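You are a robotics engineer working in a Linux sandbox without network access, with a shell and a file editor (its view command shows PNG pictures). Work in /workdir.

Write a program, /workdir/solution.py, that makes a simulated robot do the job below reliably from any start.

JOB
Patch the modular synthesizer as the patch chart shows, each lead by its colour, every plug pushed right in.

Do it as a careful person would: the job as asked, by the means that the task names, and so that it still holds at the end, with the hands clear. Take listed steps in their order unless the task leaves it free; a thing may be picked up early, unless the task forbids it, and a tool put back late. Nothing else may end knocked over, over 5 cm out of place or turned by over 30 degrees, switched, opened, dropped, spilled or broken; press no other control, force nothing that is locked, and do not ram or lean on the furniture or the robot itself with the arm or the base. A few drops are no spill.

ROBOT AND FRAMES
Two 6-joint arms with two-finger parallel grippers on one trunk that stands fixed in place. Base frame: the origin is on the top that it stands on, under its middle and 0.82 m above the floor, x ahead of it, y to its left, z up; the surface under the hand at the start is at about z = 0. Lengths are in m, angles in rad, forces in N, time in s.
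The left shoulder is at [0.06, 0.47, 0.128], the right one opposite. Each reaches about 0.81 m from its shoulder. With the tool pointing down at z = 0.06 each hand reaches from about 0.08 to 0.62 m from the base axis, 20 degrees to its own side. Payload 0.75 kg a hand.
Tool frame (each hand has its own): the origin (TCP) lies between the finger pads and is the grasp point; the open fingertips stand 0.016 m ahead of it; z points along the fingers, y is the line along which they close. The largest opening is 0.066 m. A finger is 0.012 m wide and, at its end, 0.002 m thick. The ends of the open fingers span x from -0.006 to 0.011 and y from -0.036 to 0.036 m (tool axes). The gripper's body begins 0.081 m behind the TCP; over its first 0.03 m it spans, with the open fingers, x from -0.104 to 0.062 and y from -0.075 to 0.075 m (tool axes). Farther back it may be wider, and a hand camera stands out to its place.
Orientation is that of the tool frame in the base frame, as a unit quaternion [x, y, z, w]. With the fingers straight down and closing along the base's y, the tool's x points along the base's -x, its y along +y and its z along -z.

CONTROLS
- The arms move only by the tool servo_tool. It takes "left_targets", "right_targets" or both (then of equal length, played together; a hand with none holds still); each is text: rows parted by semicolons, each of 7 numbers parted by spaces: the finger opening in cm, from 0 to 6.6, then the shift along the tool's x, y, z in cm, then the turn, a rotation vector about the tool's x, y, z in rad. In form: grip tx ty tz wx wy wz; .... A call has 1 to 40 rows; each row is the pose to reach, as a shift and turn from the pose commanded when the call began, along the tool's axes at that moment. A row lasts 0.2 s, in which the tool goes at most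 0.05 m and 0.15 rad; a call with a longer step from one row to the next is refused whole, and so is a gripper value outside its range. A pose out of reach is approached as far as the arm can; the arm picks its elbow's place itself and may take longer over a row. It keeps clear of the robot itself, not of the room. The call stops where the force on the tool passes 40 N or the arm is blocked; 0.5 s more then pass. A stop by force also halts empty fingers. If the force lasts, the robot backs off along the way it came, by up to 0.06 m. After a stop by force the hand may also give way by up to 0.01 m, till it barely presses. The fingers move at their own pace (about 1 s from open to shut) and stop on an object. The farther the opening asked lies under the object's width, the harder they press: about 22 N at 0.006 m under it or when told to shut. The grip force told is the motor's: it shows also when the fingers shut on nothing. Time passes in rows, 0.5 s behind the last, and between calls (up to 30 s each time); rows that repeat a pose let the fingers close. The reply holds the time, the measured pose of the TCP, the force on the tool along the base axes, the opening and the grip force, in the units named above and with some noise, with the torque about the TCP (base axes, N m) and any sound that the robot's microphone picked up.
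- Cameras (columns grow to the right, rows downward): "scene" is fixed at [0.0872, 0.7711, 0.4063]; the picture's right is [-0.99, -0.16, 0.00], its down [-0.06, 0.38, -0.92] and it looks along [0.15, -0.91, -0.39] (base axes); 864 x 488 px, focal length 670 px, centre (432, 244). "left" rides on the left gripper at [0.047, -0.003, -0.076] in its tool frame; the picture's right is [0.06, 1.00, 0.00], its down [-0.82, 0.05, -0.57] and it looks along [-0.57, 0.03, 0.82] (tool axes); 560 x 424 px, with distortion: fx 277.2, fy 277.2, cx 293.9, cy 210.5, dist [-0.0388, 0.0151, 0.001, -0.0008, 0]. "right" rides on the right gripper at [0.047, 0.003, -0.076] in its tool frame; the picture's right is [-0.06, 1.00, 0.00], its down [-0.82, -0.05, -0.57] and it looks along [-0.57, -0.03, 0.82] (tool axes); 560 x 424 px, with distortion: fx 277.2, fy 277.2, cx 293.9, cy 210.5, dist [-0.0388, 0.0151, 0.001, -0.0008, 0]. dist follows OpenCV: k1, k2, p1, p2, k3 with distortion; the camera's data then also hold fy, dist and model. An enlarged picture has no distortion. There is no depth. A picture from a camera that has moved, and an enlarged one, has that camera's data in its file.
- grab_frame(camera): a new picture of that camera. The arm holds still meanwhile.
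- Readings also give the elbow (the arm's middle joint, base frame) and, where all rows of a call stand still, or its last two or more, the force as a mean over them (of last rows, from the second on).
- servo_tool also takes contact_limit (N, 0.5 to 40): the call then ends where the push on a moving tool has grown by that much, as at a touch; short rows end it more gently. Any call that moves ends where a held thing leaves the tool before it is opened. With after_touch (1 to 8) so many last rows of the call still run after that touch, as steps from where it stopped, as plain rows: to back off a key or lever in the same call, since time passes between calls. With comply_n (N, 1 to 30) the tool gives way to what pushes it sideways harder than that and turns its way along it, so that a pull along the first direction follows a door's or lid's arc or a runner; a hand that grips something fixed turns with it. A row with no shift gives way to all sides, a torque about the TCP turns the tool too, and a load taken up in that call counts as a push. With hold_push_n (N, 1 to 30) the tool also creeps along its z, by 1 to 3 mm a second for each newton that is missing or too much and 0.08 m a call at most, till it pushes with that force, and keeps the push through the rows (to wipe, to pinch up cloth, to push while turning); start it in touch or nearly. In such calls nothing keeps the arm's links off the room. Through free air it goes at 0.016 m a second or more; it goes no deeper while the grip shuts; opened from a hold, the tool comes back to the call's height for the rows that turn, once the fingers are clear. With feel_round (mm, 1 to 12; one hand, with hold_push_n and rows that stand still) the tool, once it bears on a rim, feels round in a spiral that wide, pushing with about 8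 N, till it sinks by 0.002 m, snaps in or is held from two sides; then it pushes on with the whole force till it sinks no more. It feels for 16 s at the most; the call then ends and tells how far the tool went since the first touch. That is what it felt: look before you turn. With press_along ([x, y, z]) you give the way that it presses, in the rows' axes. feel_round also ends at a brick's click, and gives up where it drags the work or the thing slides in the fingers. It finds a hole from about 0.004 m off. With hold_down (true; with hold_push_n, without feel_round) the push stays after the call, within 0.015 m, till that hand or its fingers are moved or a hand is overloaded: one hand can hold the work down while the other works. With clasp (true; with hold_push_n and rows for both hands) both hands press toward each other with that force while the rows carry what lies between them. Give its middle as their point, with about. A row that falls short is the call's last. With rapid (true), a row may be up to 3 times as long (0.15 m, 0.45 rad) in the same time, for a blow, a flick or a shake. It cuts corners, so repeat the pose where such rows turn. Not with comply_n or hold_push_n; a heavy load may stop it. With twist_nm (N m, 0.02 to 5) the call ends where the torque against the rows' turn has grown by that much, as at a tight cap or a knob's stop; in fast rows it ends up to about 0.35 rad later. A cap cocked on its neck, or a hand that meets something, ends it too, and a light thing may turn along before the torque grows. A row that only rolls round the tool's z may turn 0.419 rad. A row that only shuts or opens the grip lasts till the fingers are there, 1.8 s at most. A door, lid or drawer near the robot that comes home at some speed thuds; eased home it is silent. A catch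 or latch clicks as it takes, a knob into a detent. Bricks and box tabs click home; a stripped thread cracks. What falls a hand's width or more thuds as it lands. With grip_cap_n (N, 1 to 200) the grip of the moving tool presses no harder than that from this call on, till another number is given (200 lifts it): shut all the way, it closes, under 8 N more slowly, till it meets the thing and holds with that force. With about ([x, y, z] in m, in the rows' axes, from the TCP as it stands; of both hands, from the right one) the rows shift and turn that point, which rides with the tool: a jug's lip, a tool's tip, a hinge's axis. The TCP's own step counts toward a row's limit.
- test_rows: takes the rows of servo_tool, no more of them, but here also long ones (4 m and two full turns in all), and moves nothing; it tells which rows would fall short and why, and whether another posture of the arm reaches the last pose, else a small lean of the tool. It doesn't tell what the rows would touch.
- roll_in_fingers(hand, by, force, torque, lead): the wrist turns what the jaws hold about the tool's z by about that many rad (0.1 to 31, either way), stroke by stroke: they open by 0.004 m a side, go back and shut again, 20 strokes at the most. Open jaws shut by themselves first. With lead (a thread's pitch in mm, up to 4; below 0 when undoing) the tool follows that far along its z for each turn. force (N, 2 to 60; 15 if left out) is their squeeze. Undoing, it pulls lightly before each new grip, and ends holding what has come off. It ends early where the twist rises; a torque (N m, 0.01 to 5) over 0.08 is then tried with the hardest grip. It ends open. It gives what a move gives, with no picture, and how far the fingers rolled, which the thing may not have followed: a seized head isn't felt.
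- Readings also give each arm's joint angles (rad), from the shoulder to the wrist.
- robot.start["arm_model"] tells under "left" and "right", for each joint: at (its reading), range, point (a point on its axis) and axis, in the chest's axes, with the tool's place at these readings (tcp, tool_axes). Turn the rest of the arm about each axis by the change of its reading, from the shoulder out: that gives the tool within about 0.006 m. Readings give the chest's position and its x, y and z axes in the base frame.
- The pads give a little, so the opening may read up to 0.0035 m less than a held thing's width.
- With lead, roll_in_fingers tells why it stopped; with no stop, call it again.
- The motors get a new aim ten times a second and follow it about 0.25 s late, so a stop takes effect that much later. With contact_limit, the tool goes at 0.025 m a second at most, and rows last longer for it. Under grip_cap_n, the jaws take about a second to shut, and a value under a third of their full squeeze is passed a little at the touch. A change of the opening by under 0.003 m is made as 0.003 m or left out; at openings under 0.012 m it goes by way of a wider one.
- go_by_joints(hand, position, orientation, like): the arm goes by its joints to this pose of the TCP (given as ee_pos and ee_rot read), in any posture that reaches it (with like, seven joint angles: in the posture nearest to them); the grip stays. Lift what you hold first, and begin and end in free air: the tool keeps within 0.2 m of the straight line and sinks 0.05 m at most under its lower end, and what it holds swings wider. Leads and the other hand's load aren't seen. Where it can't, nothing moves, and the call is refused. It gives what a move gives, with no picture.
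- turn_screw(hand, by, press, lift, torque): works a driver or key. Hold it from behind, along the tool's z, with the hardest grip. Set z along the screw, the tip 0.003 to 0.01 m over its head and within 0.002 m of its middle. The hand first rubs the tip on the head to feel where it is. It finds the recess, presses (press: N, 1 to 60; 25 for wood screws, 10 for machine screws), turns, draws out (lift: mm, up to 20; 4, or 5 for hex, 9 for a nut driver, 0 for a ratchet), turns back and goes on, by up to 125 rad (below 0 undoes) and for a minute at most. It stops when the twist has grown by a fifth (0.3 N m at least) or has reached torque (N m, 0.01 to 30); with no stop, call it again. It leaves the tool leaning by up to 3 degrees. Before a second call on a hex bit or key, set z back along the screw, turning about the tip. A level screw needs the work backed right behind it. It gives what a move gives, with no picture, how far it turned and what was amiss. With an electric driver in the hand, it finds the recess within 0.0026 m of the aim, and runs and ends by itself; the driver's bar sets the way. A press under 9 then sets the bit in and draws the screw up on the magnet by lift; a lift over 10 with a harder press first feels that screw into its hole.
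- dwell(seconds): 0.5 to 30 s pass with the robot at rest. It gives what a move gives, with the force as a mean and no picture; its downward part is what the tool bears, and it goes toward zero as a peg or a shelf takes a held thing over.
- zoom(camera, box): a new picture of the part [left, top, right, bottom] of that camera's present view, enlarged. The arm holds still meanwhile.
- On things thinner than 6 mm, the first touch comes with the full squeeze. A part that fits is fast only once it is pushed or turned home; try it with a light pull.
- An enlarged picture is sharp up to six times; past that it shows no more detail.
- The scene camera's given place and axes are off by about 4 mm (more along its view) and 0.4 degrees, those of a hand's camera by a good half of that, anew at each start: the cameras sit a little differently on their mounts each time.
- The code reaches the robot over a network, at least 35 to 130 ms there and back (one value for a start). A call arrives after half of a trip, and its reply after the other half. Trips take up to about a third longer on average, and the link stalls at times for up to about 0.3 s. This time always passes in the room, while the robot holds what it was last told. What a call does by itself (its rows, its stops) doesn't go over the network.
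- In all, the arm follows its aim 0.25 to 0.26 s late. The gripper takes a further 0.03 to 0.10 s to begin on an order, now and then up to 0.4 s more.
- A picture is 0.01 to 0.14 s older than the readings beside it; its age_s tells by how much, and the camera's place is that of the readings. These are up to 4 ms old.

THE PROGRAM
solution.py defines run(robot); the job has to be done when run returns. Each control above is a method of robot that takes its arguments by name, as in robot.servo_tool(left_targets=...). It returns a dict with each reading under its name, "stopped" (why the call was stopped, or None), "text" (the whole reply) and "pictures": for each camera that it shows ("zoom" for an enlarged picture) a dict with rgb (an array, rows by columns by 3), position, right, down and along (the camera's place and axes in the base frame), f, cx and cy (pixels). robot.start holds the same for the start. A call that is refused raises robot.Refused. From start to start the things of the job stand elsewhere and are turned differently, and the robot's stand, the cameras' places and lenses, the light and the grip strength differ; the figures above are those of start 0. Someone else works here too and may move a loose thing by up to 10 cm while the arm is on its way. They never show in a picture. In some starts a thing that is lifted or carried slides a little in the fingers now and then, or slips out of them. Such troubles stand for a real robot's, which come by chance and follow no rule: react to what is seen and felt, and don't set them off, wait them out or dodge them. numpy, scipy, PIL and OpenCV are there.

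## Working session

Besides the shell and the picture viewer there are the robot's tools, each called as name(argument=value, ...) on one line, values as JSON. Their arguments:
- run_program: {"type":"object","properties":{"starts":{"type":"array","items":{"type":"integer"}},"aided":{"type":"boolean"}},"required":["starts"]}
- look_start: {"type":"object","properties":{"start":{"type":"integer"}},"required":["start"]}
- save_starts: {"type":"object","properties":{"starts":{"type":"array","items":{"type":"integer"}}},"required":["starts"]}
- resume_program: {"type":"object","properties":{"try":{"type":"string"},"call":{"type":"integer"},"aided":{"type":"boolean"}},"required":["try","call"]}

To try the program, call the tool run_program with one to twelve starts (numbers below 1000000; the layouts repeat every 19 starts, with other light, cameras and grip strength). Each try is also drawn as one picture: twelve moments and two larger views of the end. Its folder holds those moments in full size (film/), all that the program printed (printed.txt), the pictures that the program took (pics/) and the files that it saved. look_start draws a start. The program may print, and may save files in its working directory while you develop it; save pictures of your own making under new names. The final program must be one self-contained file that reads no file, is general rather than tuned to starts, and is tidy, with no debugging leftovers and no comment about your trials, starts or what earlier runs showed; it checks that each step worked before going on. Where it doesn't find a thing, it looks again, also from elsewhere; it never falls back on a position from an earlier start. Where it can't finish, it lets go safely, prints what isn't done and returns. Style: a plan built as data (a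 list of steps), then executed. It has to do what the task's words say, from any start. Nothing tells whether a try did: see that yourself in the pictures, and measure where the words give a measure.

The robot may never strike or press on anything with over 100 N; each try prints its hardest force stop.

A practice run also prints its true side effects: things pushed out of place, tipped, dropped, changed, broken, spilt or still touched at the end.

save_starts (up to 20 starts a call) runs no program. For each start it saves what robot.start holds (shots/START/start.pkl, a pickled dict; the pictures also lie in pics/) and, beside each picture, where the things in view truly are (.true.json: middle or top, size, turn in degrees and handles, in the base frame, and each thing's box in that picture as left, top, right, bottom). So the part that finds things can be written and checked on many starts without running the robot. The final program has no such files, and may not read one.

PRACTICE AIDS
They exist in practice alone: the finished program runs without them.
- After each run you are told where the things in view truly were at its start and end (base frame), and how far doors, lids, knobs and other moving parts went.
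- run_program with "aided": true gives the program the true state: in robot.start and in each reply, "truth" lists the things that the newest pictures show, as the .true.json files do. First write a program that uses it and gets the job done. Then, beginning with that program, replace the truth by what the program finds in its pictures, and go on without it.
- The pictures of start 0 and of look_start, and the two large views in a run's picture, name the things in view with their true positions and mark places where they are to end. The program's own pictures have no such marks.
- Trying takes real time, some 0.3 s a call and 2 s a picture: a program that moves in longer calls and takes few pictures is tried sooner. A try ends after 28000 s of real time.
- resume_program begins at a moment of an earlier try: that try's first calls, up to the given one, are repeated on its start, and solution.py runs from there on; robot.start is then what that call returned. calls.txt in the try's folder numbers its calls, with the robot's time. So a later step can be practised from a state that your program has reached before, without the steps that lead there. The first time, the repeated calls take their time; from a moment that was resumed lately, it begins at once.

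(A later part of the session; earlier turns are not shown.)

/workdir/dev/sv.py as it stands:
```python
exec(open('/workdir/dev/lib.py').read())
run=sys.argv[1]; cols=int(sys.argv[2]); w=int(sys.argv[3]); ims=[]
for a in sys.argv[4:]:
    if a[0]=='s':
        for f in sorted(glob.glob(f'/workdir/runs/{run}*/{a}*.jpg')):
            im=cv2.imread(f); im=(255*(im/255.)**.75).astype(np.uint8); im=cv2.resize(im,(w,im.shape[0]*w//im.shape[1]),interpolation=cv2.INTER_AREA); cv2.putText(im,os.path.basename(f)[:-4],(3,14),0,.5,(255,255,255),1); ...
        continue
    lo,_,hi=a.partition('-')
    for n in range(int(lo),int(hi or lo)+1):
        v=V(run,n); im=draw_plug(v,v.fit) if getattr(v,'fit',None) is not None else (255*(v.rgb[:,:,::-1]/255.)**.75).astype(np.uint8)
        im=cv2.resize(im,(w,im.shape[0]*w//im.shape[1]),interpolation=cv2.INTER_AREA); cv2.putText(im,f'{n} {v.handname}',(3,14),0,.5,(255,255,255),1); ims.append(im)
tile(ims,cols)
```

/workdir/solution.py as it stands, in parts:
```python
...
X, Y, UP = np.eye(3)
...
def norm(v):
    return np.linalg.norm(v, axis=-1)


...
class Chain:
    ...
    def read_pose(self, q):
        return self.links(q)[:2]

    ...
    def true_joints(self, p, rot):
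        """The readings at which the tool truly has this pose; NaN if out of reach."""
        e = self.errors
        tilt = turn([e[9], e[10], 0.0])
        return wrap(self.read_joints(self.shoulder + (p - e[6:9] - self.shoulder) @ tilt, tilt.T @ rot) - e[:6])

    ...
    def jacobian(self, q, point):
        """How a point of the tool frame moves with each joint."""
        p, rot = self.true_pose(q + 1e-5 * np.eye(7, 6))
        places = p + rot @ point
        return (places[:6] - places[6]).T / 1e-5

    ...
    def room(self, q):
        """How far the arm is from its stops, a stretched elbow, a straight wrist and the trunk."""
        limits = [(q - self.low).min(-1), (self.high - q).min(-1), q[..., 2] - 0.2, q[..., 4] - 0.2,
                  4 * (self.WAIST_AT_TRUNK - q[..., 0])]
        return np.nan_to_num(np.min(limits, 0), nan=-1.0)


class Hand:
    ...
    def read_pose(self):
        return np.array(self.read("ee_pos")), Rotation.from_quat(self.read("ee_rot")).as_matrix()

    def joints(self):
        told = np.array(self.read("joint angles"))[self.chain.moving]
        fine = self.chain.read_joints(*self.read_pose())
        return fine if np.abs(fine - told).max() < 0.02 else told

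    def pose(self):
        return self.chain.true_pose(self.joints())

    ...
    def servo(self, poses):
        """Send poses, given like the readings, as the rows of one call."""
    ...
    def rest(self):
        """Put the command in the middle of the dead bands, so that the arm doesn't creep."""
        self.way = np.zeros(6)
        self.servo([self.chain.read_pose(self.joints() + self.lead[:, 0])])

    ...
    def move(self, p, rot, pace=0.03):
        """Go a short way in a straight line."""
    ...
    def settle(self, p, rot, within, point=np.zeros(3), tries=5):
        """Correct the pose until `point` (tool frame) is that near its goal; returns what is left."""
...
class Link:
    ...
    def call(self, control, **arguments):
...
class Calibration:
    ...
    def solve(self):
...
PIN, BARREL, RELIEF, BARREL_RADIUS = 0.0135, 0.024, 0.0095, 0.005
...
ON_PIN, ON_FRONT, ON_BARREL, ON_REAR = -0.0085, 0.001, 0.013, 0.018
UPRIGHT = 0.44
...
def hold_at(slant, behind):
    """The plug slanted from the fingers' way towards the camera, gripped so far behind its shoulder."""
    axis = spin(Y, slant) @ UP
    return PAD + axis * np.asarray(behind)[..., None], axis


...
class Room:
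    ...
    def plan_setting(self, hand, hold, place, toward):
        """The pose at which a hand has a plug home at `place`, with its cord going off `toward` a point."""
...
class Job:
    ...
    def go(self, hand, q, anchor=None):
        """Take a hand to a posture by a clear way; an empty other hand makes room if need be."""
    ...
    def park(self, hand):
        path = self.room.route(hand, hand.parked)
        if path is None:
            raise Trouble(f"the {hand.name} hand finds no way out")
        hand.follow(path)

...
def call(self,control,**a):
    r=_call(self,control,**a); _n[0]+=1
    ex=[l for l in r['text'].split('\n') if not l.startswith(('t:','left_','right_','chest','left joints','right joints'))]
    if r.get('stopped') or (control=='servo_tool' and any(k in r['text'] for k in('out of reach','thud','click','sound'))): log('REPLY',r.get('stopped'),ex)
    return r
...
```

View /workdir/runs/018_start1/film.png

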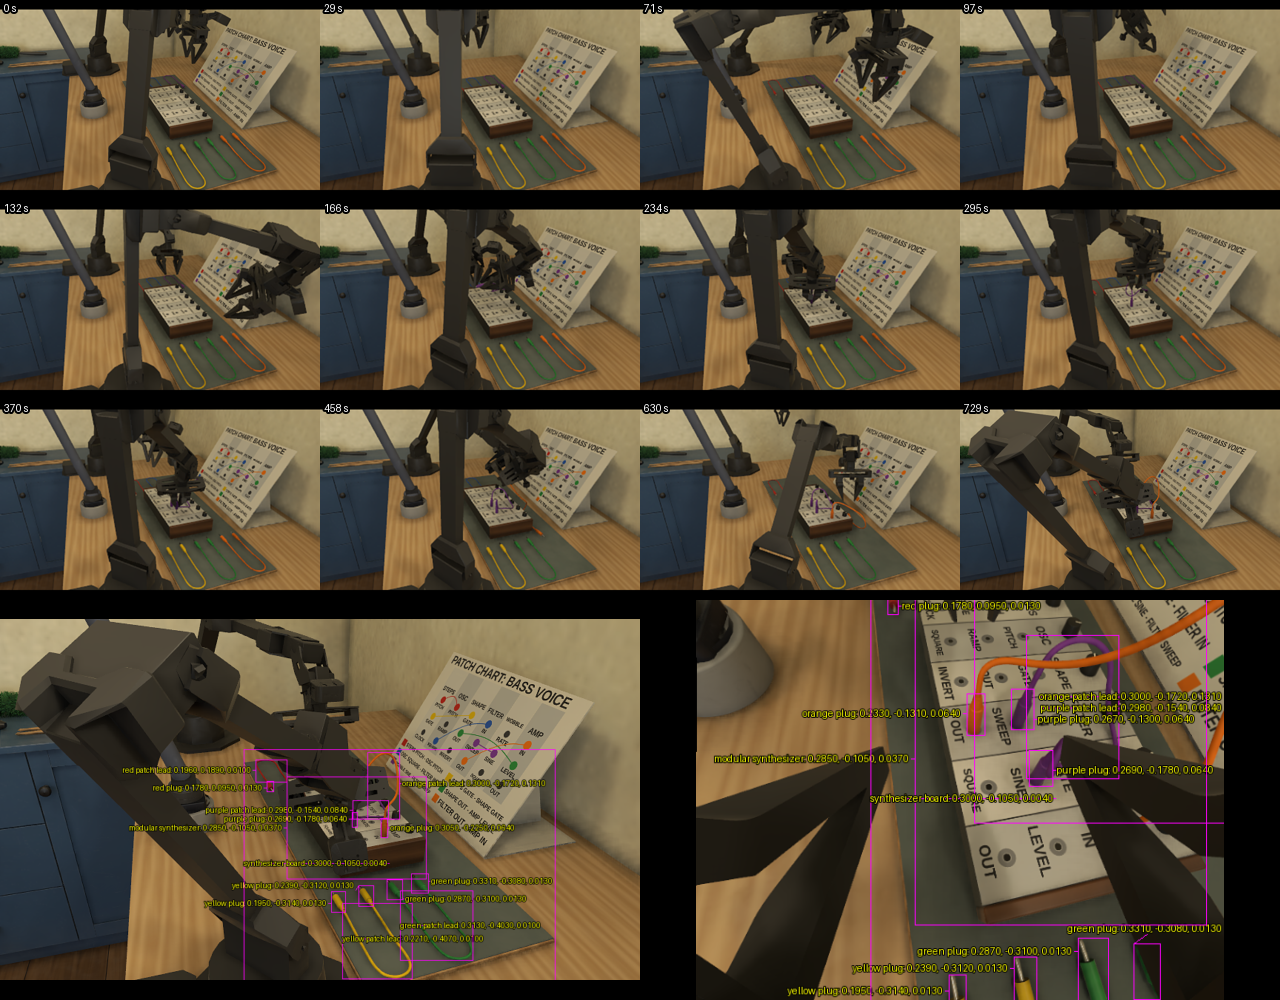

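```bash
cd /workdir; grep "jack_views\|check_panel" runs/018_start1/log.txt | cut -c1-100 | head -14; python3 dev/sv.py 018_start1 3 520 32-35 41-44 54
```

```text
[126 198s cpu18]   check_panel (True, ([ 281.7, -104.2,   45.5]))
[130 201s cpu18]   jack_views [ 0.1 -0.3 -0. ]
[140 213s cpu18]   jack_views [ 0.1 -0.3 -0. ]
[149 223s cpu18]   jack_views [ 0.1 -0.5 -0. ]
[161 236s cpu19]   jack_views [ 0.2 -0.3 -0. ]
[173 251s cpu19]   check_panel (True, ([ 281.7, -104.2,   45.5]))
[177 254s cpu19]   jack_views [ 0.4 -0.7 -0. ]
[191 269s cpu20]   jack_views [ 0.2 -0.3  0. ]
[196 272s cpu20]   jack_views [ 0.2 -0.  -0. ]
[249 361s cpu25]   check_panel (True, ([ 281.7, -104.2,   45.5]))
[255 366s cpu25]   jack_views [ 0.2 -0.4 -0. ]
[265 376s cpu26]   jack_views [ 0.3 -0.3 -0. ]
[273 384s cpu26]   jack_views [ 0.  -0.3 -0. ]
[286 398s cpu26]   jack_views [ 0.3 -0.2  0. ]
```

View /workdir/tmp/m.png

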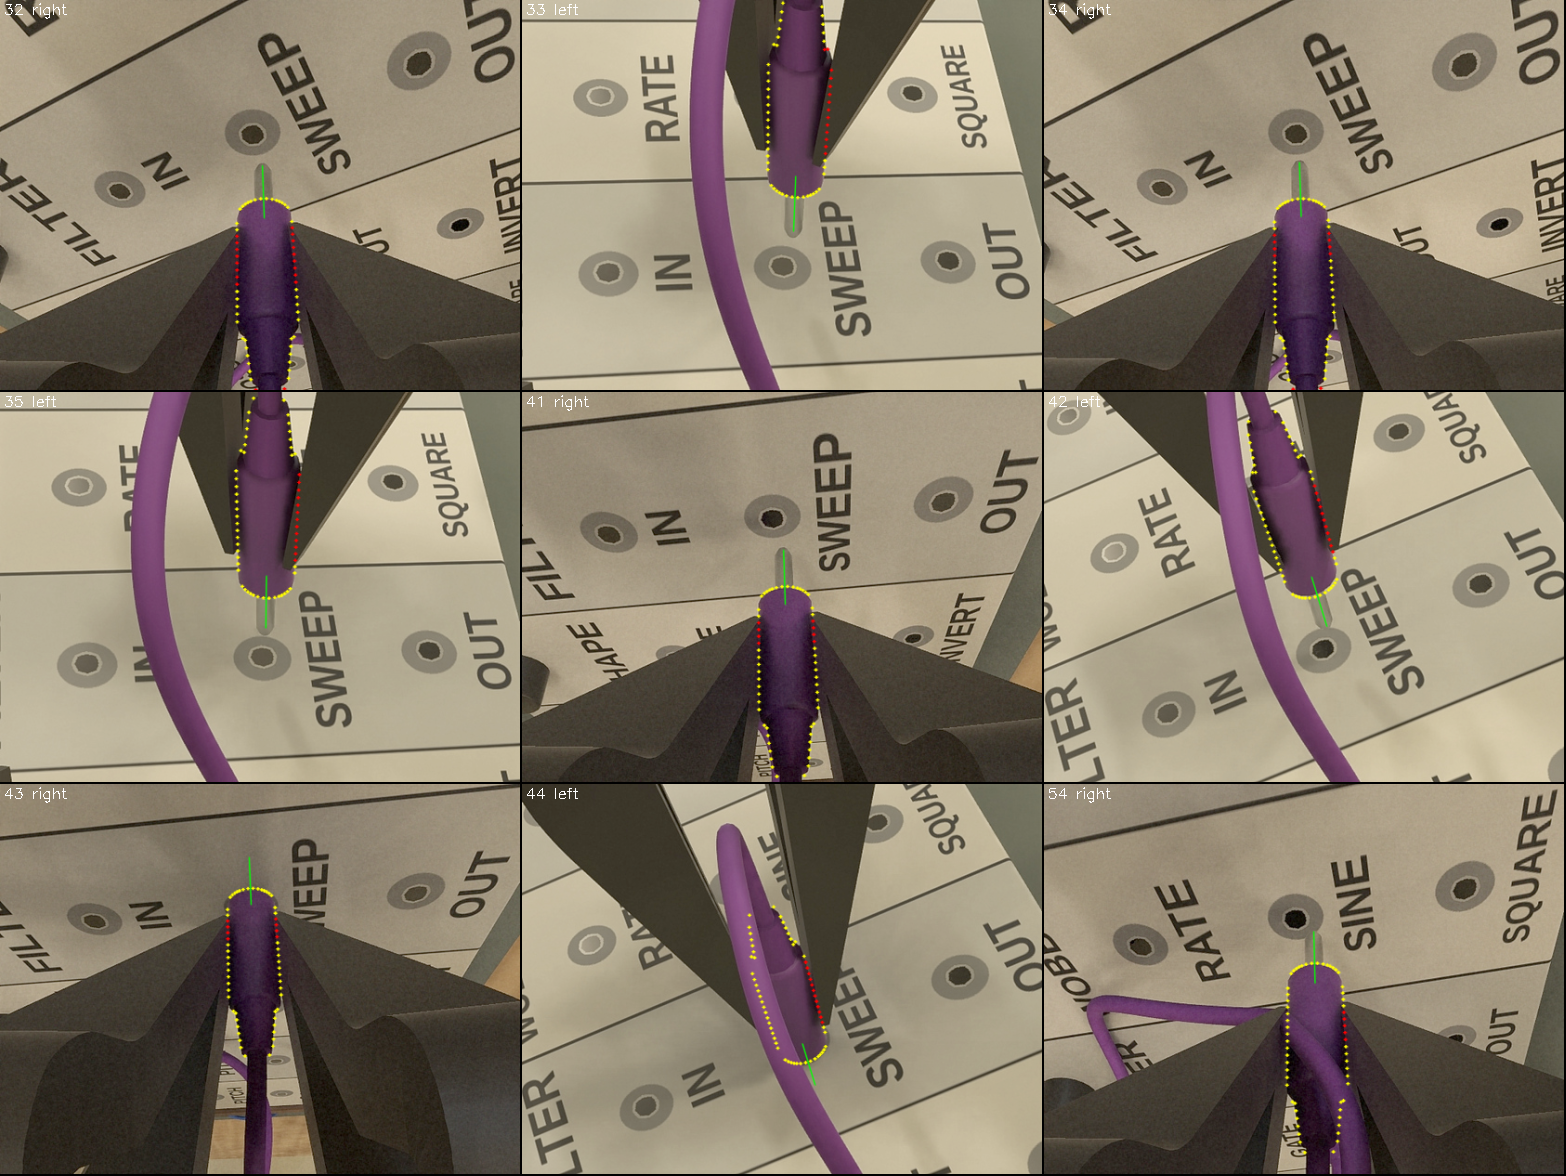

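```bash
cd /workdir; cat > dev/e20.py <<'E'

np.set_printoptions(precision=2, suppress=True, linewidth=200)
def nudge(self, step):
    goal=self.joints()+step; self.way=np.sign(step)
    self.servo([self.chain.read_pose(goal+self.lead[:,0]+self.lead[:,1]*self.way)]*2)
    short=goal-self.joints()
    for j in np.flatnonzero(step):
        h=self.HALF_BAND[j]
        self.doubt[j]+=np.diag([0.0005**2,0.0003**2])
        seen=np.array([1.0,self.way[j]]); gain=self.doubt[j]@seen/(seen@self.doubt[j]@seen+0.0005**2)
        self.lead[j]+=gain*short[j]; self.doubt[j]-=np.outer(gain,seen@self.doubt[j])
    return short
def run(robot):
    job=Job(robot); L,R=job.hands; rng=np.random.default_rng(1); f=open('log.txt','w')
    def log(*a): print(*a,file=f,flush=True)
    hold=hold_at(UPRIGHT,ON_BARREL); tip=hold[0]+PIN*hold[1]
    job.park(L)
    for hand,place,roll in ((R,[.26,-.13,.09],None),(R,[.32,.0,.09],None),(L,[.25,-.05,.09],None)):
        job.park(hand.other); place=np.array(place)
        (p,rot),_=job.room.plan_setting(hand,hold,place,place+Y)
        job.go(hand,hand.chain.true_joints(p+.07*UP,rot)); log('POSE',hand.name,hand.joints())
        def at():
            a,b=hand.pose(); return (a+b@tip-p-rot@tip)*1e3
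        for k in range(6):
            hand.move(p+.021*UP+rng.normal(0,.001,3),rot,pace=.015); hand.rest(); log('new' if k%2 else 'old',at())
            if k%2==0:
                hand.move(p+.016*UP,rot,pace=.003); log('  ',at())
                hand.settle(p+.016*UP,rot,[.0004,.0004,.0012],hold[0],4); log('  settled',at())
                lead=hand.lead.copy(); hand.move(p+.012*UP,rot,pace=.002); hand.lead=lead; log('  END',at())
            else:
                for i in range(7):
                    J=hand.chain.jacobian(hand.joints(),tip); e=at()/1e3; down=J[:,1]/-J[2,1]
                    miss=(e+down*(e[2]-.013))[:2]; step=np.zeros(6)
                    if norm(miss)<.00025 and e[2]<.017: break
                    step[3:5]=np.linalg.solve(J[:2,3:5],-miss); step[np.abs(step)*norm(J.T)<.00012]=0
                    if e[2]>.017: step[1]=(.016-e[2]-J[2]@step)/J[2,1]
                    s=nudge(hand,step); log('  ',at(),'step',step*1e3,'short',s*1e3)
                step=np.zeros(6); step[1]=(.012-e[2])/J[2,1]; s=nudge(hand,step); log('  END',at(),'short',s*1e3)
        log(hand.lead.T*1e3)
        hand.move(p+.07*UP,rot)
E
cat src/*.py dev/e20.py > solution.py
```

```text
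(no output)
```

run_program(starts=[1,4])

```text
start 1: the program ran to its end; ended at 189 s after 152 calls; force stops 0; side effects: none; picture: runs/019_start1/film.png
truly, at the start (base frame, m): yellow patch lead middle [0.221, -0.407, 0.01]; yellow plug middle [0.195, -0.314, 0.013], turned 109.0 degrees; yellow plug middle [0.239, -0.312, 0.013], turned 132.0 degrees; blue patch lead middle [0.288, 0.193, 0.01]; blue plug middle [0.27, 0.099, 0.013], turned 152.0 degrees; blue plug middle [0.314, 0.101, 0.013], turned 48.0 degrees; green patch lead middle [0.313, -0.403, 0.01]; green plug middle [0.287, -0.31, 0.013], turned 98.0 degrees; green plug middle [0.331, -0.308, 0.013], turned 103.0 degrees; purple patch lead middle [0.38, 0.197, 0.01]; purple plug middle [0.362, 0.103, 0.013], turned 100.0 degrees; purple plug middle [0.406, 0.104, 0.013], turned 141.0 degrees; orange patch lead middle [0.405, -0.399, 0.01]; orange plug middle [0.379, -0.306, 0.013], turned 111.0 degrees; orange plug middle [0.423, -0.304, 0.013], turned 132.0 degrees; modular synthesizer middle [0.286, -0.105, 0.037], turned -88.0 degrees
truly, at the end (base frame, m): red patch lead middle [0.196, 0.19, 0.01]; red plug middle [0.178, 0.095, 0.013], turned 99.0 degrees; yellow patch lead middle [0.221, -0.407, 0.01]; yellow plug middle [0.195, -0.314, 0.013], turned 109.0 degrees; yellow plug middle [0.239, -0.312, 0.013], turned 132.0 degrees; blue patch lead middle [0.288, 0.193, 0.01]; blue plug middle [0.27, 0.099, 0.013], turned 152.0 degrees; blue plug middle [0.314, 0.101, 0.013], turned 48.0 degrees; green patch lead middle [0.313, -0.403, 0.01]; green plug middle [0.287, -0.31, 0.013], turned 98.0 degrees; green plug middle [0.331, -0.308, 0.013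], turned 103.0 degrees; purple patch lead middle [0.38, 0.197, 0.01]; purple plug middle [0.362, 0.103, 0.013], turned 100.0 degrees; purple plug middle [0.406, 0.104, 0.013], turned 141.0 degrees; orange patch lead middle [0.405, -0.399, 0.01]; orange plug middle [0.379, -0.306, 0.013], turned 111.0 degrees

start 4: the program ran to its end; ended at 202 s after 169 calls; force stops 0; side effects: none; picture: runs/019_start4/film.png
truly, at the start (base frame, m): red patch lead middle [0.254, 0.189, 0.01]; red plug middle [0.276, 0.095, 0.013], turned 53.0 degrees; yellow patch lead middle [0.253, -0.408, 0.01]; yellow plug middle [0.231, -0.314, 0.013], turned 108.0 degrees; yellow plug middle [0.275, -0.314, 0.013], turned 130.0 degrees; blue patch lead middle [0.346, 0.188, 0.01]; blue plug middle [0.324, 0.095, 0.013], turned 149.0 degrees; blue plug middle [0.368, 0.095, 0.013], turned 47.0 degrees; green patch lead middle [0.345, -0.408, 0.01]; green plug middle [0.323, -0.314, 0.013], turned 95.0 degrees; green plug middle [0.367, -0.314, 0.013], turned 98.0 degrees; purple patch lead middle [0.438, 0.188, 0.01]; purple plug middle [0.416, 0.095, 0.013], turned 96.0 degrees; purple plug middle [0.46, 0.094, 0.013], turned 139.0 degrees; orange patch lead middle [0.437, -0.408, 0.01]; orange plug middle [0.415, -0.315, 0.013], turned 108.0 degrees
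truly, at the end (base frame, m): red patch lead middle [0.254, 0.189, 0.01]; red plug middle [0.232, 0.095, 0.013], turned 96.0 degrees; red plug middle [0.276, 0.095, 0.013], turned 53.0 degrees; yellow patch lead middle [0.253, -0.408, 0.01]; yellow plug middle [0.231, -0.314, 0.013], turned 108.0 degrees; yellow plug middle [0.275, -0.314, 0.013], turned 130.0 degrees; blue patch lead middle [0.346, 0.188, 0.01]; blue plug middle [0.324, 0.095, 0.013], turned 149.0 degrees; blue plug middle [0.368, 0.095, 0.013], turned 47.0 degrees; green patch lead middle [0.345, -0.408, 0.01]; green plug middle [0.323, -0.314, 0.013], turned 95.0 degrees; green plug middle [0.367, -0.314, 0.013], turned 98.0 degrees; purple patch lead middle [0.438, 0.188, 0.01]; purple plug middle [0.416, 0.095, 0.013], turned 96.0 degrees; purple plug middle [0.46, 0.094, 0.013], turned 139.0 degrees; orange patch lead middle [0.437, -0.408, 0.01]
```

```bash
cd /workdir; cat runs/019_start1/log.txt; grep "END\|^old\|^new" runs/019_start4/log.txt | grep END
```

```text
POSE right [ 0.96 -0.14  1.93  0.18  0.93 -0.42]
old [ 0.4   0.76 18.89]
   [-2.04 -0.05 16.09]
  settled [ 0.33 -0.12 16.3 ]
  END [ 1.17 -1.26 11.79]
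new [-0.92 -0.09 20.79]
   [ 0.46  0.06 16.58] step [ 0.   13.11  0.   -3.11 -5.61  0.  ] short [-2.99  2.11 -0.45  9.16  1.89 -7.  ]
   [-0.51  0.63 16.88] step [0.   0.   0.   2.02 0.   0.  ] short [-0.64  0.08  0.79 -2.73 -1.68 -0.95]
   [-0.6   0.73 16.98] step [ 0.    0.    0.   -4.46 -0.7   0.  ] short [-0.07 -0.03  0.38 -5.19 -1.21  3.15]
   [ 0.04  0.53 16.99] step [ 0.    0.    0.   -5.2  -0.61  0.  ] short [  3.25   0.71  -1.66 -10.19   1.86   9.34]
   [ 0.27 -0.53 16.58] step [ 0.    0.    0.   -1.68  0.    0.  ] short [ 0.24  0.17 -0.46  3.11 -2.44 -2.78]
   [ 0.37 -0.53 16.78] step [ 0.    0.    0.    3.53 -2.56  0.  ] short [ 0.26  0.09  0.62  3.53 -3.3   0.14]
   [-0.85  0.6  17.08] step [ 0.    0.    0.    3.98 -2.35  0.  ] short [-0.91 -0.68  1.29 -3.42 -3.36  0.4 ]
  END [-0.84  0.34 12.87] short [ 0.95  2.04 -1.32 -2.03  2.42  3.58]
old [ 0.67  1.65 21.61]
   [ 0.11 -0.27 14.4 ]
  settled [-0.27  0.04 15.39]
  END [ 0.93  0.51 11.1 ]
new [ 0.92  0.12 21.7 ]
   [ 0.23 -0.47 15.18] step [ 0.   14.76  0.    4.03  0.    0.  ] short [ 0.1  -0.77 -1.35  2.31  0.23  1.16]
   [-0.32  0.04 15.38] step [ 0.    0.    0.    3.06 -1.91  0.  ] short [-1.13 -0.84  1.83  2.21 -3.81 -6.63]
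   [ 0.14  0.59 15.68] step [ 0.    0.    0.   -1.33 -1.71  0.  ] short [-0.27 -0.68  1.41 -0.51 -0.44 -0.68]
   [ 0.61  0.33 15.78] step [ 0.    0.    0.   -1.55  1.38  0.  ] short [ 0.62 -0.33  1.09  0.23 -0.04  2.25]
   [-0.65 -0.36 15.67] step [0.   0.   0.   1.49 1.74 0.  ] short [ 0.27  0.64  0.04 -1.47 -4.35 -2.78]
   [ 1.22  1.33 16.39] step [ 0.    0.    0.   -1.1  -4.15  0.  ] short [-0.86  0.21 -0.57  1.87  8.06 -0.1 ]
   [ 0.35  1.31 16.48] step [0.   0.   0.   0.   6.76 0.  ] short [-0.   -0.07  0.93 -3.37  2.83 -0.12]
  END [0.39 0.93 9.56] short [ 0.2  -7.68  1.55  1.08 -0.38 -0.01]
old [ 0.03  0.68 21.4 ]
   [-0.25 -0.07 16.49]
  settled [-0.25 -0.07 16.49]
  END [ 0.05  0.18 12.9 ]
new [ 1.43 -0.61 21.11]
   [ 0.1   0.91 17.3 ] step [ 0.   13.79  0.    9.13 -0.87  0.  ] short [ 0.15  1.34  2.08 -2.95 -0.81  2.28]
   [-1.17 -0.28 14.28] step [ 0.    2.73  0.   -2.95  1.77  0.  ] short [-1.58 -4.1   0.88 -0.28 -5.91  5.52]
   [ 0.57 -1.02 14.17] step [ 0.    0.    0.   -3.69 -4.8   0.  ] short [ 2.57  0.18 -0.69  0.33 -2.26  5.01]
   [-0.28  1.64 15.29] step [ 0.    0.    0.    6.66 -2.41  0.  ] short [-1.43  1.09 -0.68 -5.24  5.48  5.99]
   [ 1.26  0.57 14.88] step [ 0.    0.    0.   -7.77  3.95  0.  ] short [-0.72 -0.92  1.03  5.15  3.42 -1.02]
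   [ 1.36  0.67 15.08] step [0.   0.   0.   3.18 4.78 0.  ] short [ 0.08 -0.16  0.91  3.31  4.03 -0.13]
   [-0.03 -0.08 14.78] step [0.   0.   0.   3.21 5.33 0.  ] short [ 0.9  -0.65  1.32 -1.48 -3.43  3.04]
  END [ 0.02  0.29 12.97] short [ 0.15  3.32 -1.04 -2.36  3.6   3.62]
[[-3.09  0.19 -4.18  6.11  0.06 -9.8 ]
 [ 2.39 14.47  8.86  0.53  1.51  3.47]]
POSE right [ 1.    0.35  1.31  0.19  1.09 -0.46]
old [-2.59 -3.18 19.58]
   [ 0.45 -0.08 14.69]
  settled [-0.59 -0.23 15.8 ]
  END [ 0.9 -0.3 13.9]
new [-0.02  0.52 20.69]
   [ 1.45  0.23 19.59] step [ 0.    8.66  0.   -1.49  0.    0.  ] short [-0.4   7.37 -1.45  6.21  4.91 -1.41]
   [-0.26 -0.   15.08] step [0.   6.6  0.   5.29 2.81 0.  ] short [-0.18 -0.77 -1.65 -0.75  0.89  0.12]
   [ 0.55  1.11 15.09] step [ 0.    0.    0.   -0.96 -1.31  0.  ] short [ 0.1  -0.17 -1.45 -1.86  6.8  -0.09]
   [ 0.55  1.11 14.99] step [ 0.    0.    0.   -1.35  4.89  0.  ] short [ 0.   -0.08 -0.21 -1.39  5.18  0.08]
   [ 0.5   0.85 14.89] step [ 0.    0.    0.   -1.35  4.92  0.  ] short [ 0.6  -0.8   1.42 -2.25  1.88  2.2 ]
   [ 0.27 -1.39 14.27] step [ 0.    0.    0.   -0.7   3.86  0.  ] short [ 0.25  1.04 -1.17  5.01 -3.59 -2.75]
   [-0.93 -0.54 14.48] step [ 0.    0.    0.    5.64 -4.79  0.  ] short [ 0.07 -0.07 -0.05 -2.3  -4.8   3.28]
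  END [-1.11 -0.2  11.27] short [ 0.09 -3.18  2.04 -1.9  -0.64  0.01]
old [-2.83 -0.26 21.51]
   [ 0.08 -0.09 15.2 ]
  settled [ 0.08 -0.09 15.2 ]
  END [ 0.33 -0.31 11.7 ]
new [ 0.21  0.1  20.49]
   [-0.04 -0.21 14.28] step [ 0.    8.58  0.    0.79 -1.04  0.  ] short [ 0.44 -2.16 -1.82 -1.    1.05  1.18]
   [ 0.22  0.24 14.48] step [ 0.    0.    0.    0.   -1.28  0.  ] short [-0.38 -0.26  0.67  0.75  0.3  -0.58]
  END [ 0.04  0.37 11.77] short [-0.93 -0.78  0.55  1.52  0.54 -2.45]
old [ 2.82  0.52 23.31]
   [ 0.05 -0.64 16.6 ]
  settled [ 0.1 -0.3 16.6]
  END [-0.69 -0.84 13.59]
new [ 2.4  -0.77 21.39]
   [ 0.77  0.02 19.19] step [ 0.   10.59  0.   12.25  1.23  0.  ] short [ 0.22  7.18 -2.32  2.42  3.48 -3.51]
   [-0.72  0.81 15.79] step [0.   6.15 0.   3.21 0.   0.  ] short [-0.18 -1.84  2.16 -4.69 -2.57  1.88]
   [-0.61  0.7  15.59] step [ 0.    0.    0.   -5.39  0.    0.  ] short [ 0.38 -0.29 -0.15 -5.81 -0.05  2.17]
   [ 0.92 -0.44 15.28] step [ 0.   0.   0.  -4.6  0.   0. ] short [-0.1   1.47 -2.7   5.02  3.13 -0.91]
   [-0.31 -0.92 15.18] step [0.   0.   0.   5.14 0.   0.  ] short [ 0.27 -0.12  0.71  1.22 -5.95  1.27]
   [ 0.05 -0.47 15.48] step [ 0.    0.    0.    1.88 -4.82  0.  ] short [-0.2  -0.35  1.18  2.61 -3.67 -0.46]
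   [ 0.15 -0.07 15.48] step [ 0.    0.    0.    1.85 -2.35  0.  ] short [-0.29 -1.32  2.08  2.09 -3.03 -0.53]
  END [ 0.3  -0.18  9.87] short [ 0.08 -2.46 -3.37  0.06  5.98 -2.4 ]
[[-1.27 -8.69 -0.47  6.34 -4.68 -1.91]
 [ 2.31 19.67  5.96  3.23  4.16  3.22]]
POSE left [ 1.08  0.8   0.54  0.43  1.78 -1.44]
old [-4.35 -2.12  9.68]
   [-0.73 -0.03 14.98]
  settled [ 0.39  0.56 14.88]
  END [-1.21 -0.33 10.28]
new [ 0.38 -0.17 21.39]
   [ 0.53 -0.49 15.59] step [ 0.   10.03  0.    1.14 -0.57  0.  ] short [ 0.8  -2.02  2.06 -0.95  0.59 -1.24]
   [ 0.33 -0.49 16.79] step [0.   0.   0.   1.06 2.21 0.  ] short [-0.32  0.44  3.2   1.03 -0.95 -1.84]
   [ 0.33 -0.59 16.99] step [0.  0.  0.  0.  1.5 0. ] short [-0.09 -0.53  1.63 -0.01  0.54 -0.55]
   [ 0.33 -0.59 17.09] step [0.   0.   0.   0.   1.82 0.  ] short [ 0.   -0.01  0.36 -0.    1.51 -0.15]
   [ 0.7  -0.46 16.59] step [0.  2.  0.  0.  1.8 0. ] short [-0.09  2.72 -2.42  2.03  4.24 -1.1 ]
   [ 0.48 -0.27 16.69] step [0.   0.   0.   1.81 2.18 0.  ] short [-0.42 -0.65  1.69  2.36 -0.06 -3.11]
   [ 0.38 -0.27 16.69] step [0.   0.   0.   1.32 1.01 0.  ] short [-0.16  0.28 -0.51  1.32  1.29 -0.05]
  END [ 0.17 -0.05 14.39] short [ 0.25  4.7  -0.88 -0.96 -0.05  1.28]
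old [-1.19  0.44 13.89]
   [-0.61 -0.35 16.7 ]
  settled [-0.1   0.15 16.58]
  END [-1.51  1.14  9.19]
new [-0.68  0.99 19.58]
   [ 0.41  0.06 14.88] step [ 0.    6.48  0.   -0.58 -6.71  0.  ] short [ 0.26  3.31 -9.43  1.18  7.79  2.33]
   [ 0.02  0.12 14.58] step [0.   0.   0.   1.78 0.   0.  ] short [-0.01 -1.82  1.92  0.35 -2.45 -0.59]
  END [-0.18  0.22 14.18] short [-0.23  5.79 -3.27  0.01  2.1   0.73]
old [-0.7   0.81 20.49]
   [-0.63  0.94 15.49]
  settled [ 0.1   0.21 14.79]
  END [ 0.86 -0.77 13.29]
new [ 0.14  0.3  19.49]
   [ 0.87 -1.13 18.09] step [ 0.    6.58  0.    1.21 -2.45  0.  ] short [0.23 3.14 1.32 0.38 3.57 0.07]
   [-1.26 -0.47 13.1 ] step [0.   3.94 0.   0.96 4.69 0.  ] short [ -0.29 -10.87   8.56  -5.37  -7.77   1.72]
   [ 0.37  0.29 13.09] step [ 0.    0.    0.   -6.09 -0.86  0.  ] short [ 0.84  1.08 -0.23  0.01 -0.68  1.26]
   [ 0.36  0.16 13.39] step [0.   0.   0.   2.13 0.   0.  ] short [-0.34 -3.12  6.83  2.59 -5.11 -2.3 ]
   [ 0.5  -0.4  13.89] step [0.   0.   0.   1.77 0.   0.  ] short [ 0.16  1.53 -1.42  0.72  3.2   2.82]
   [ 0.59 -0.45 14.09] step [0.   0.   0.   1.11 2.25 0.  ] short [-0.47  2.66 -3.78  2.53  5.83  0.6 ]
   [-0.8  -0.95 15.1 ] step [0.   0.   0.   1.35 2.58 0.  ] short [ 0.46 -2.1   4.94 -6.46 -2.93  2.47]
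  END [-0.7  -0.95 15.  ] short [0.16 3.54 0.16 0.   0.03 0.19]
[[ -0.85 -16.76   3.13   6.7   -2.45  -5.26]
 [  2.64  20.02   4.82   2.08   0.39   1.75]]
  END [-1.52 -0.01 12.39]
  END [-1.19  0.75 13.07] short [-5.82  1.85  0.59 10.64  1.83 -9.84]
  END [ 0.59  0.01 12.09]
  END [ 0.47  0.15 12.66] short [ 0.77  1.42 -0.49 -1.73  3.06  1.73]
  END [-0.31  0.92 12.08]
  END [ 0.74  0.46 12.55] short [ 0.17  0.59 -0.66 -0.16  2.07 -0.11]
  END [ 0.45  0.64 13.09]
  END [ 1.7   0.62 13.26] short [ 0.24  2.48 -2.63  2.88  9.68 -5.  ]
  END [ 1.79  0.01 13.4 ]
  END [-1.07  0.34 14.37] short [ 0.25  4.3  -0.72 -2.02 -0.54  0.24]
  END [-3.01 -0.74  9.18]
  END [-0.12 -0.64 15.46] short [ 0.64  6.14  1.74  0.4  -7.5   1.21]
  END [ 0.33 -1.08 14.79]
  END [-0.63 -1.35 13.91] short [-0.07  2.82  0.19 -0.05  0.16  1.96]
  END [0.11 0.85 7.7 ]
  END [-2.49  3.28  9.  ] short [-0.33  6.44 -9.2   1.52 -1.49  5.1 ]
  END [-0.92  1.35  7.2 ]
  END [-0.54  1.26 11.  ] short [ 0.14  3.52 -9.69  0.15  6.82  1.19]
```

```bash
cd /workdir; cat > dev/e20.py <<'E'

np.set_printoptions(precision=2, suppress=True, linewidth=200)
def run(robot):
    job=Job(robot); L,R=job.hands; rng=np.random.default_rng(1); f=open('log.txt','w')
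    def log(*a): print(*a,file=f,flush=True)
    hold=hold_at(UPRIGHT,ON_BARREL); tip=hold[0]+PIN*hold[1]
    job.park(L)
    for hand,place,roll in ((R,[.26,-.13,.09],None),(R,[.32,.0,.09],None),(L,[.25,-.05,.09],None)):
        job.park(hand.other); place=np.array(place)
        (p,rot),_=job.room.plan_setting(hand,hold,place,place+Y)
        job.go(hand,hand.chain.true_joints(p+.07*UP,rot)); log('POSE',hand.name,hand.joints())
        def at():
            a,b=hand.pose(); return (a+b@tip-p-rot@tip)*1e3
        for k in range(4):
            hand.move(p+.021*UP+rng.normal(0,.001,3),rot,pace=.015); hand.rest(); log('mode',k%2,at())
            q=hand.chain.true_joints(p+.016*UP,rot); J=hand.chain.jacobian(q,tip)
            way=np.sign(hand.chain.true_joints(p,rot)-q); way[0]=1
            down=J[:,1]/-J[2,1]; off=np.zeros(3)
            for i in range(4):
                q=hand.chain.true_joints(p+.016*UP-down*[1,1,0]*.003+off,rot)
                mid=q+hand.lead[:,0]; band=hand.HALF_BAND*way
                back=mid-band*1.3-way*np.array([.003,.006,.003,.004,.004,.004]); fore=mid+band
                rows=[back,back,mid,fore,fore,fore]
                if k%2: rows+=[fore+np.eye(6)[1]*d/-J[2,1] for d in (.002,.004,.004)]
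                hand.servo([hand.chain.read_pose(x) for x in rows]); e=at()/1e3
                miss=e+down*(e[2]-.013); miss[2]=e[2]-(.012 if k%2 else .016); log('  ',miss*1e3); off=off-miss*[1,1,.7]
            if k%2==0:
                hand.servo([hand.chain.read_pose(fore+np.eye(6)[1]*d/-J[2,1]) for d in (.002,.004,.004)]); e=at()/1e3; log('  END',(e+down*(e[2]-.013))[:2]*1e3,e[2]*1e3)
            for _ in range(2):
                job.link.call('dwell',seconds=1.5); log('     creep',at())
        hand.move(p+.07*UP,rot)
E
cat src/*.py dev/e20.py > solution.py
```

```text
(no output)
```

run_program(starts=[4])

```text
start 4: the program ran to its end; ended at 212 s after 117 calls; force stops 0; side effects: none; picture: runs/020_start4/film.png
truly, at the start (base frame, m): red patch lead middle [0.254, 0.189, 0.01]; red plug middle [0.276, 0.095, 0.013], turned 53.0 degrees; yellow patch lead middle [0.253, -0.408, 0.01]; yellow plug middle [0.231, -0.314, 0.013], turned 108.0 degrees; yellow plug middle [0.275, -0.314, 0.013], turned 130.0 degrees; blue patch lead middle [0.346, 0.188, 0.01]; blue plug middle [0.324, 0.095, 0.013], turned 149.0 degrees; blue plug middle [0.368, 0.095, 0.013], turned 47.0 degrees; green patch lead middle [0.345, -0.408, 0.01]; green plug middle [0.323, -0.314, 0.013], turned 95.0 degrees; green plug middle [0.367, -0.314, 0.013], turned 98.0 degrees; purple patch lead middle [0.438, 0.188, 0.01]; purple plug middle [0.416, 0.095, 0.013], turned 96.0 degrees; purple plug middle [0.46, 0.094, 0.013], turned 139.0 degrees; orange patch lead middle [0.437, -0.408, 0.01]; orange plug middle [0.415, -0.315, 0.013], turned 108.0 degrees
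truly, at the end (base frame, m): red patch lead middle [0.254, 0.189, 0.01]; red plug middle [0.232, 0.095, 0.013], turned 96.0 degrees; red plug middle [0.276, 0.095, 0.013], turned 53.0 degrees; yellow patch lead middle [0.253, -0.408, 0.01]; yellow plug middle [0.231, -0.314, 0.013], turned 108.0 degrees; yellow plug middle [0.275, -0.314, 0.013], turned 130.0 degrees; blue patch lead middle [0.346, 0.188, 0.01]; blue plug middle [0.324, 0.095, 0.013], turned 149.0 degrees; blue plug middle [0.368, 0.095, 0.013], turned 47.0 degrees; green patch lead middle [0.345, -0.408, 0.01]; green plug middle [0.323, -0.314, 0.013], turned 95.0 degrees; green plug middle [0.367, -0.314, 0.013], turned 98.0 degrees; purple patch lead middle [0.438, 0.188, 0.01]; purple plug middle [0.416, 0.095, 0.013], turned 96.0 degrees; purple plug middle [0.46, 0.094, 0.013], turned 139.0 degrees; orange patch lead middle [0.437, -0.408, 0.01]
```

```bash
cd /workdir; cat runs/020_start4/log.txt
```

```text
POSE right [ 0.97 -0.13  1.93  0.17  0.94 -0.41]
mode 0 [ 0.61 -1.15 18.16]
   [-1.18  0.16 -2.42]
   [-1.3  -0.19 -1.72]
   [0.99 1.26 0.08]
   [ 2.76 -1.33  1.38]
  END [ 2.23 -1.03] 13.166681002583461
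     creep [ 1.88 -1.37 12.26]
     creep [ 1.79 -1.48 11.76]
mode 1 [-0.26 -1.57 22.27]
   [-1.42  0.75 -3.93]
   [-0.6   2.22 -1.33]
   [ 1.02 -2.72  0.87]
   [0.11 1.76 1.27]
     creep [ 0.01  1.17 12.77]
     creep [-0.29  0.98 12.27]
mode 0 [-0.01  1.98 21.48]
   [-0.38  0.31 -1.61]
   [-0.29  0.06 -0.31]
   [-1.5  -0.12 -1.62]
   [-0.8   0.95 -0.91]
  END [-1.18 -0.55] 9.860455393009879
     creep [-1.14 -0.68  9.86]
     creep [-1.04 -0.58  9.86]
mode 1 [-0.18  0.44 20.78]
   [-1.05  0.46 -1.22]
   [-0.05  0.65 -1.73]
   [-0.43  0.06 -0.53]
   [ 0.52 -0.91  0.97]
     creep [ 0.42 -1.01 12.57]
     creep [ 0.1  -1.4  12.27]
POSE right [ 1.    0.35  1.3   0.18  1.09 -0.44]
mode 0 [-1.93 -0.01 21.59]
   [-1.53 -1.45 -5.02]
   [ 0.45 -1.28  0.09]
   [ 1.2   0.61 -0.82]
   [ 0.05  1.15 -0.21]
  END [-1.78  1.13] 11.168310202558596
     creep [-1.95  1.03 10.67]
     creep [-2.06  1.02 10.07]
mode 1 [-1.15 -1.09 12.96]
   [-0.48  0.17 -0.41]
   [-1.15 -0.21 -2.72]
   [ 0.47 -1.   -1.83]
   [-0.01  0.92  2.38]
     creep [-0.02  1.13 13.98]
     creep [-0.32  1.23 13.58]
mode 0 [-0.85 -0.59 23.99]
   [ 0.02 -1.25 -1.11]
   [ 0.17 -0.7   0.09]
   [ 0.76  0.12 -0.32]
   [-0.91  1.05 -0.61]
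  END [-1.03  1.16] 10.778019400899439
     creep [-1.18  0.97  9.77]
     creep [-1.28  1.07  9.57]
mode 1 [ 1.97  0.82 20.38]
   [ 0.57  1.43 -0.51]
   [-2.72  0.42 -0.92]
   [ 1.22 -0.39  1.49]
   [ 0.71  0.51 -1.22]
     creep [ 0.62  0.18 10.38]
     creep [ 0.71 -0.    9.98]
POSE left [ 1.08  0.79  0.54  0.42  1.79 -1.44]
mode 0 [-4.37 -1.91  4.89]
   [-2.07 -0.77  1.29]
   [ 0.09  2.36 -1.11]
   [2.56 0.23 2.49]
   [-0.87 -1.73 -3.82]
  END [-0.87 -1.85] 9.98815686902986
     creep [-1.29 -1.61  9.09]
     creep [-1.49 -1.79  8.29]
mode 1 [-1.63  1.78 13.99]
   [ 0.52  1.31 -0.31]
   [-1.75 -0.35  0.59]
   [-1.19 -0.52 -0.61]
   [ 3.1  -0.76  3.39]
     creep [ 2.98 -1.09 14.59]
     creep [ 2.76 -1.01 14.09]
mode 0 [ 0.87 -0.14 14.39]
   [-1.12  0.78  3.08]
   [-0.63  0.82 -2.81]
   [ 3.84 -2.39 -0.11]
   [-1.49  1.33  3.39]
  END [-1.53  0.9 ] 13.889614649266122
     creep [-1.83  1.14 13.29]
     creep [-2.24  1.2  12.49]
mode 1 [ 2.19  2.05 23.19]
   [ 0.37  1.21 -2.11]
   [ 0.64 -1.55  2.49]
   [0.52 1.08 1.68]
   [-1.98 -0.65 -1.82]
     creep [-2.17 -0.49  9.88]
     creep [-2.36 -0.64  9.59]
```

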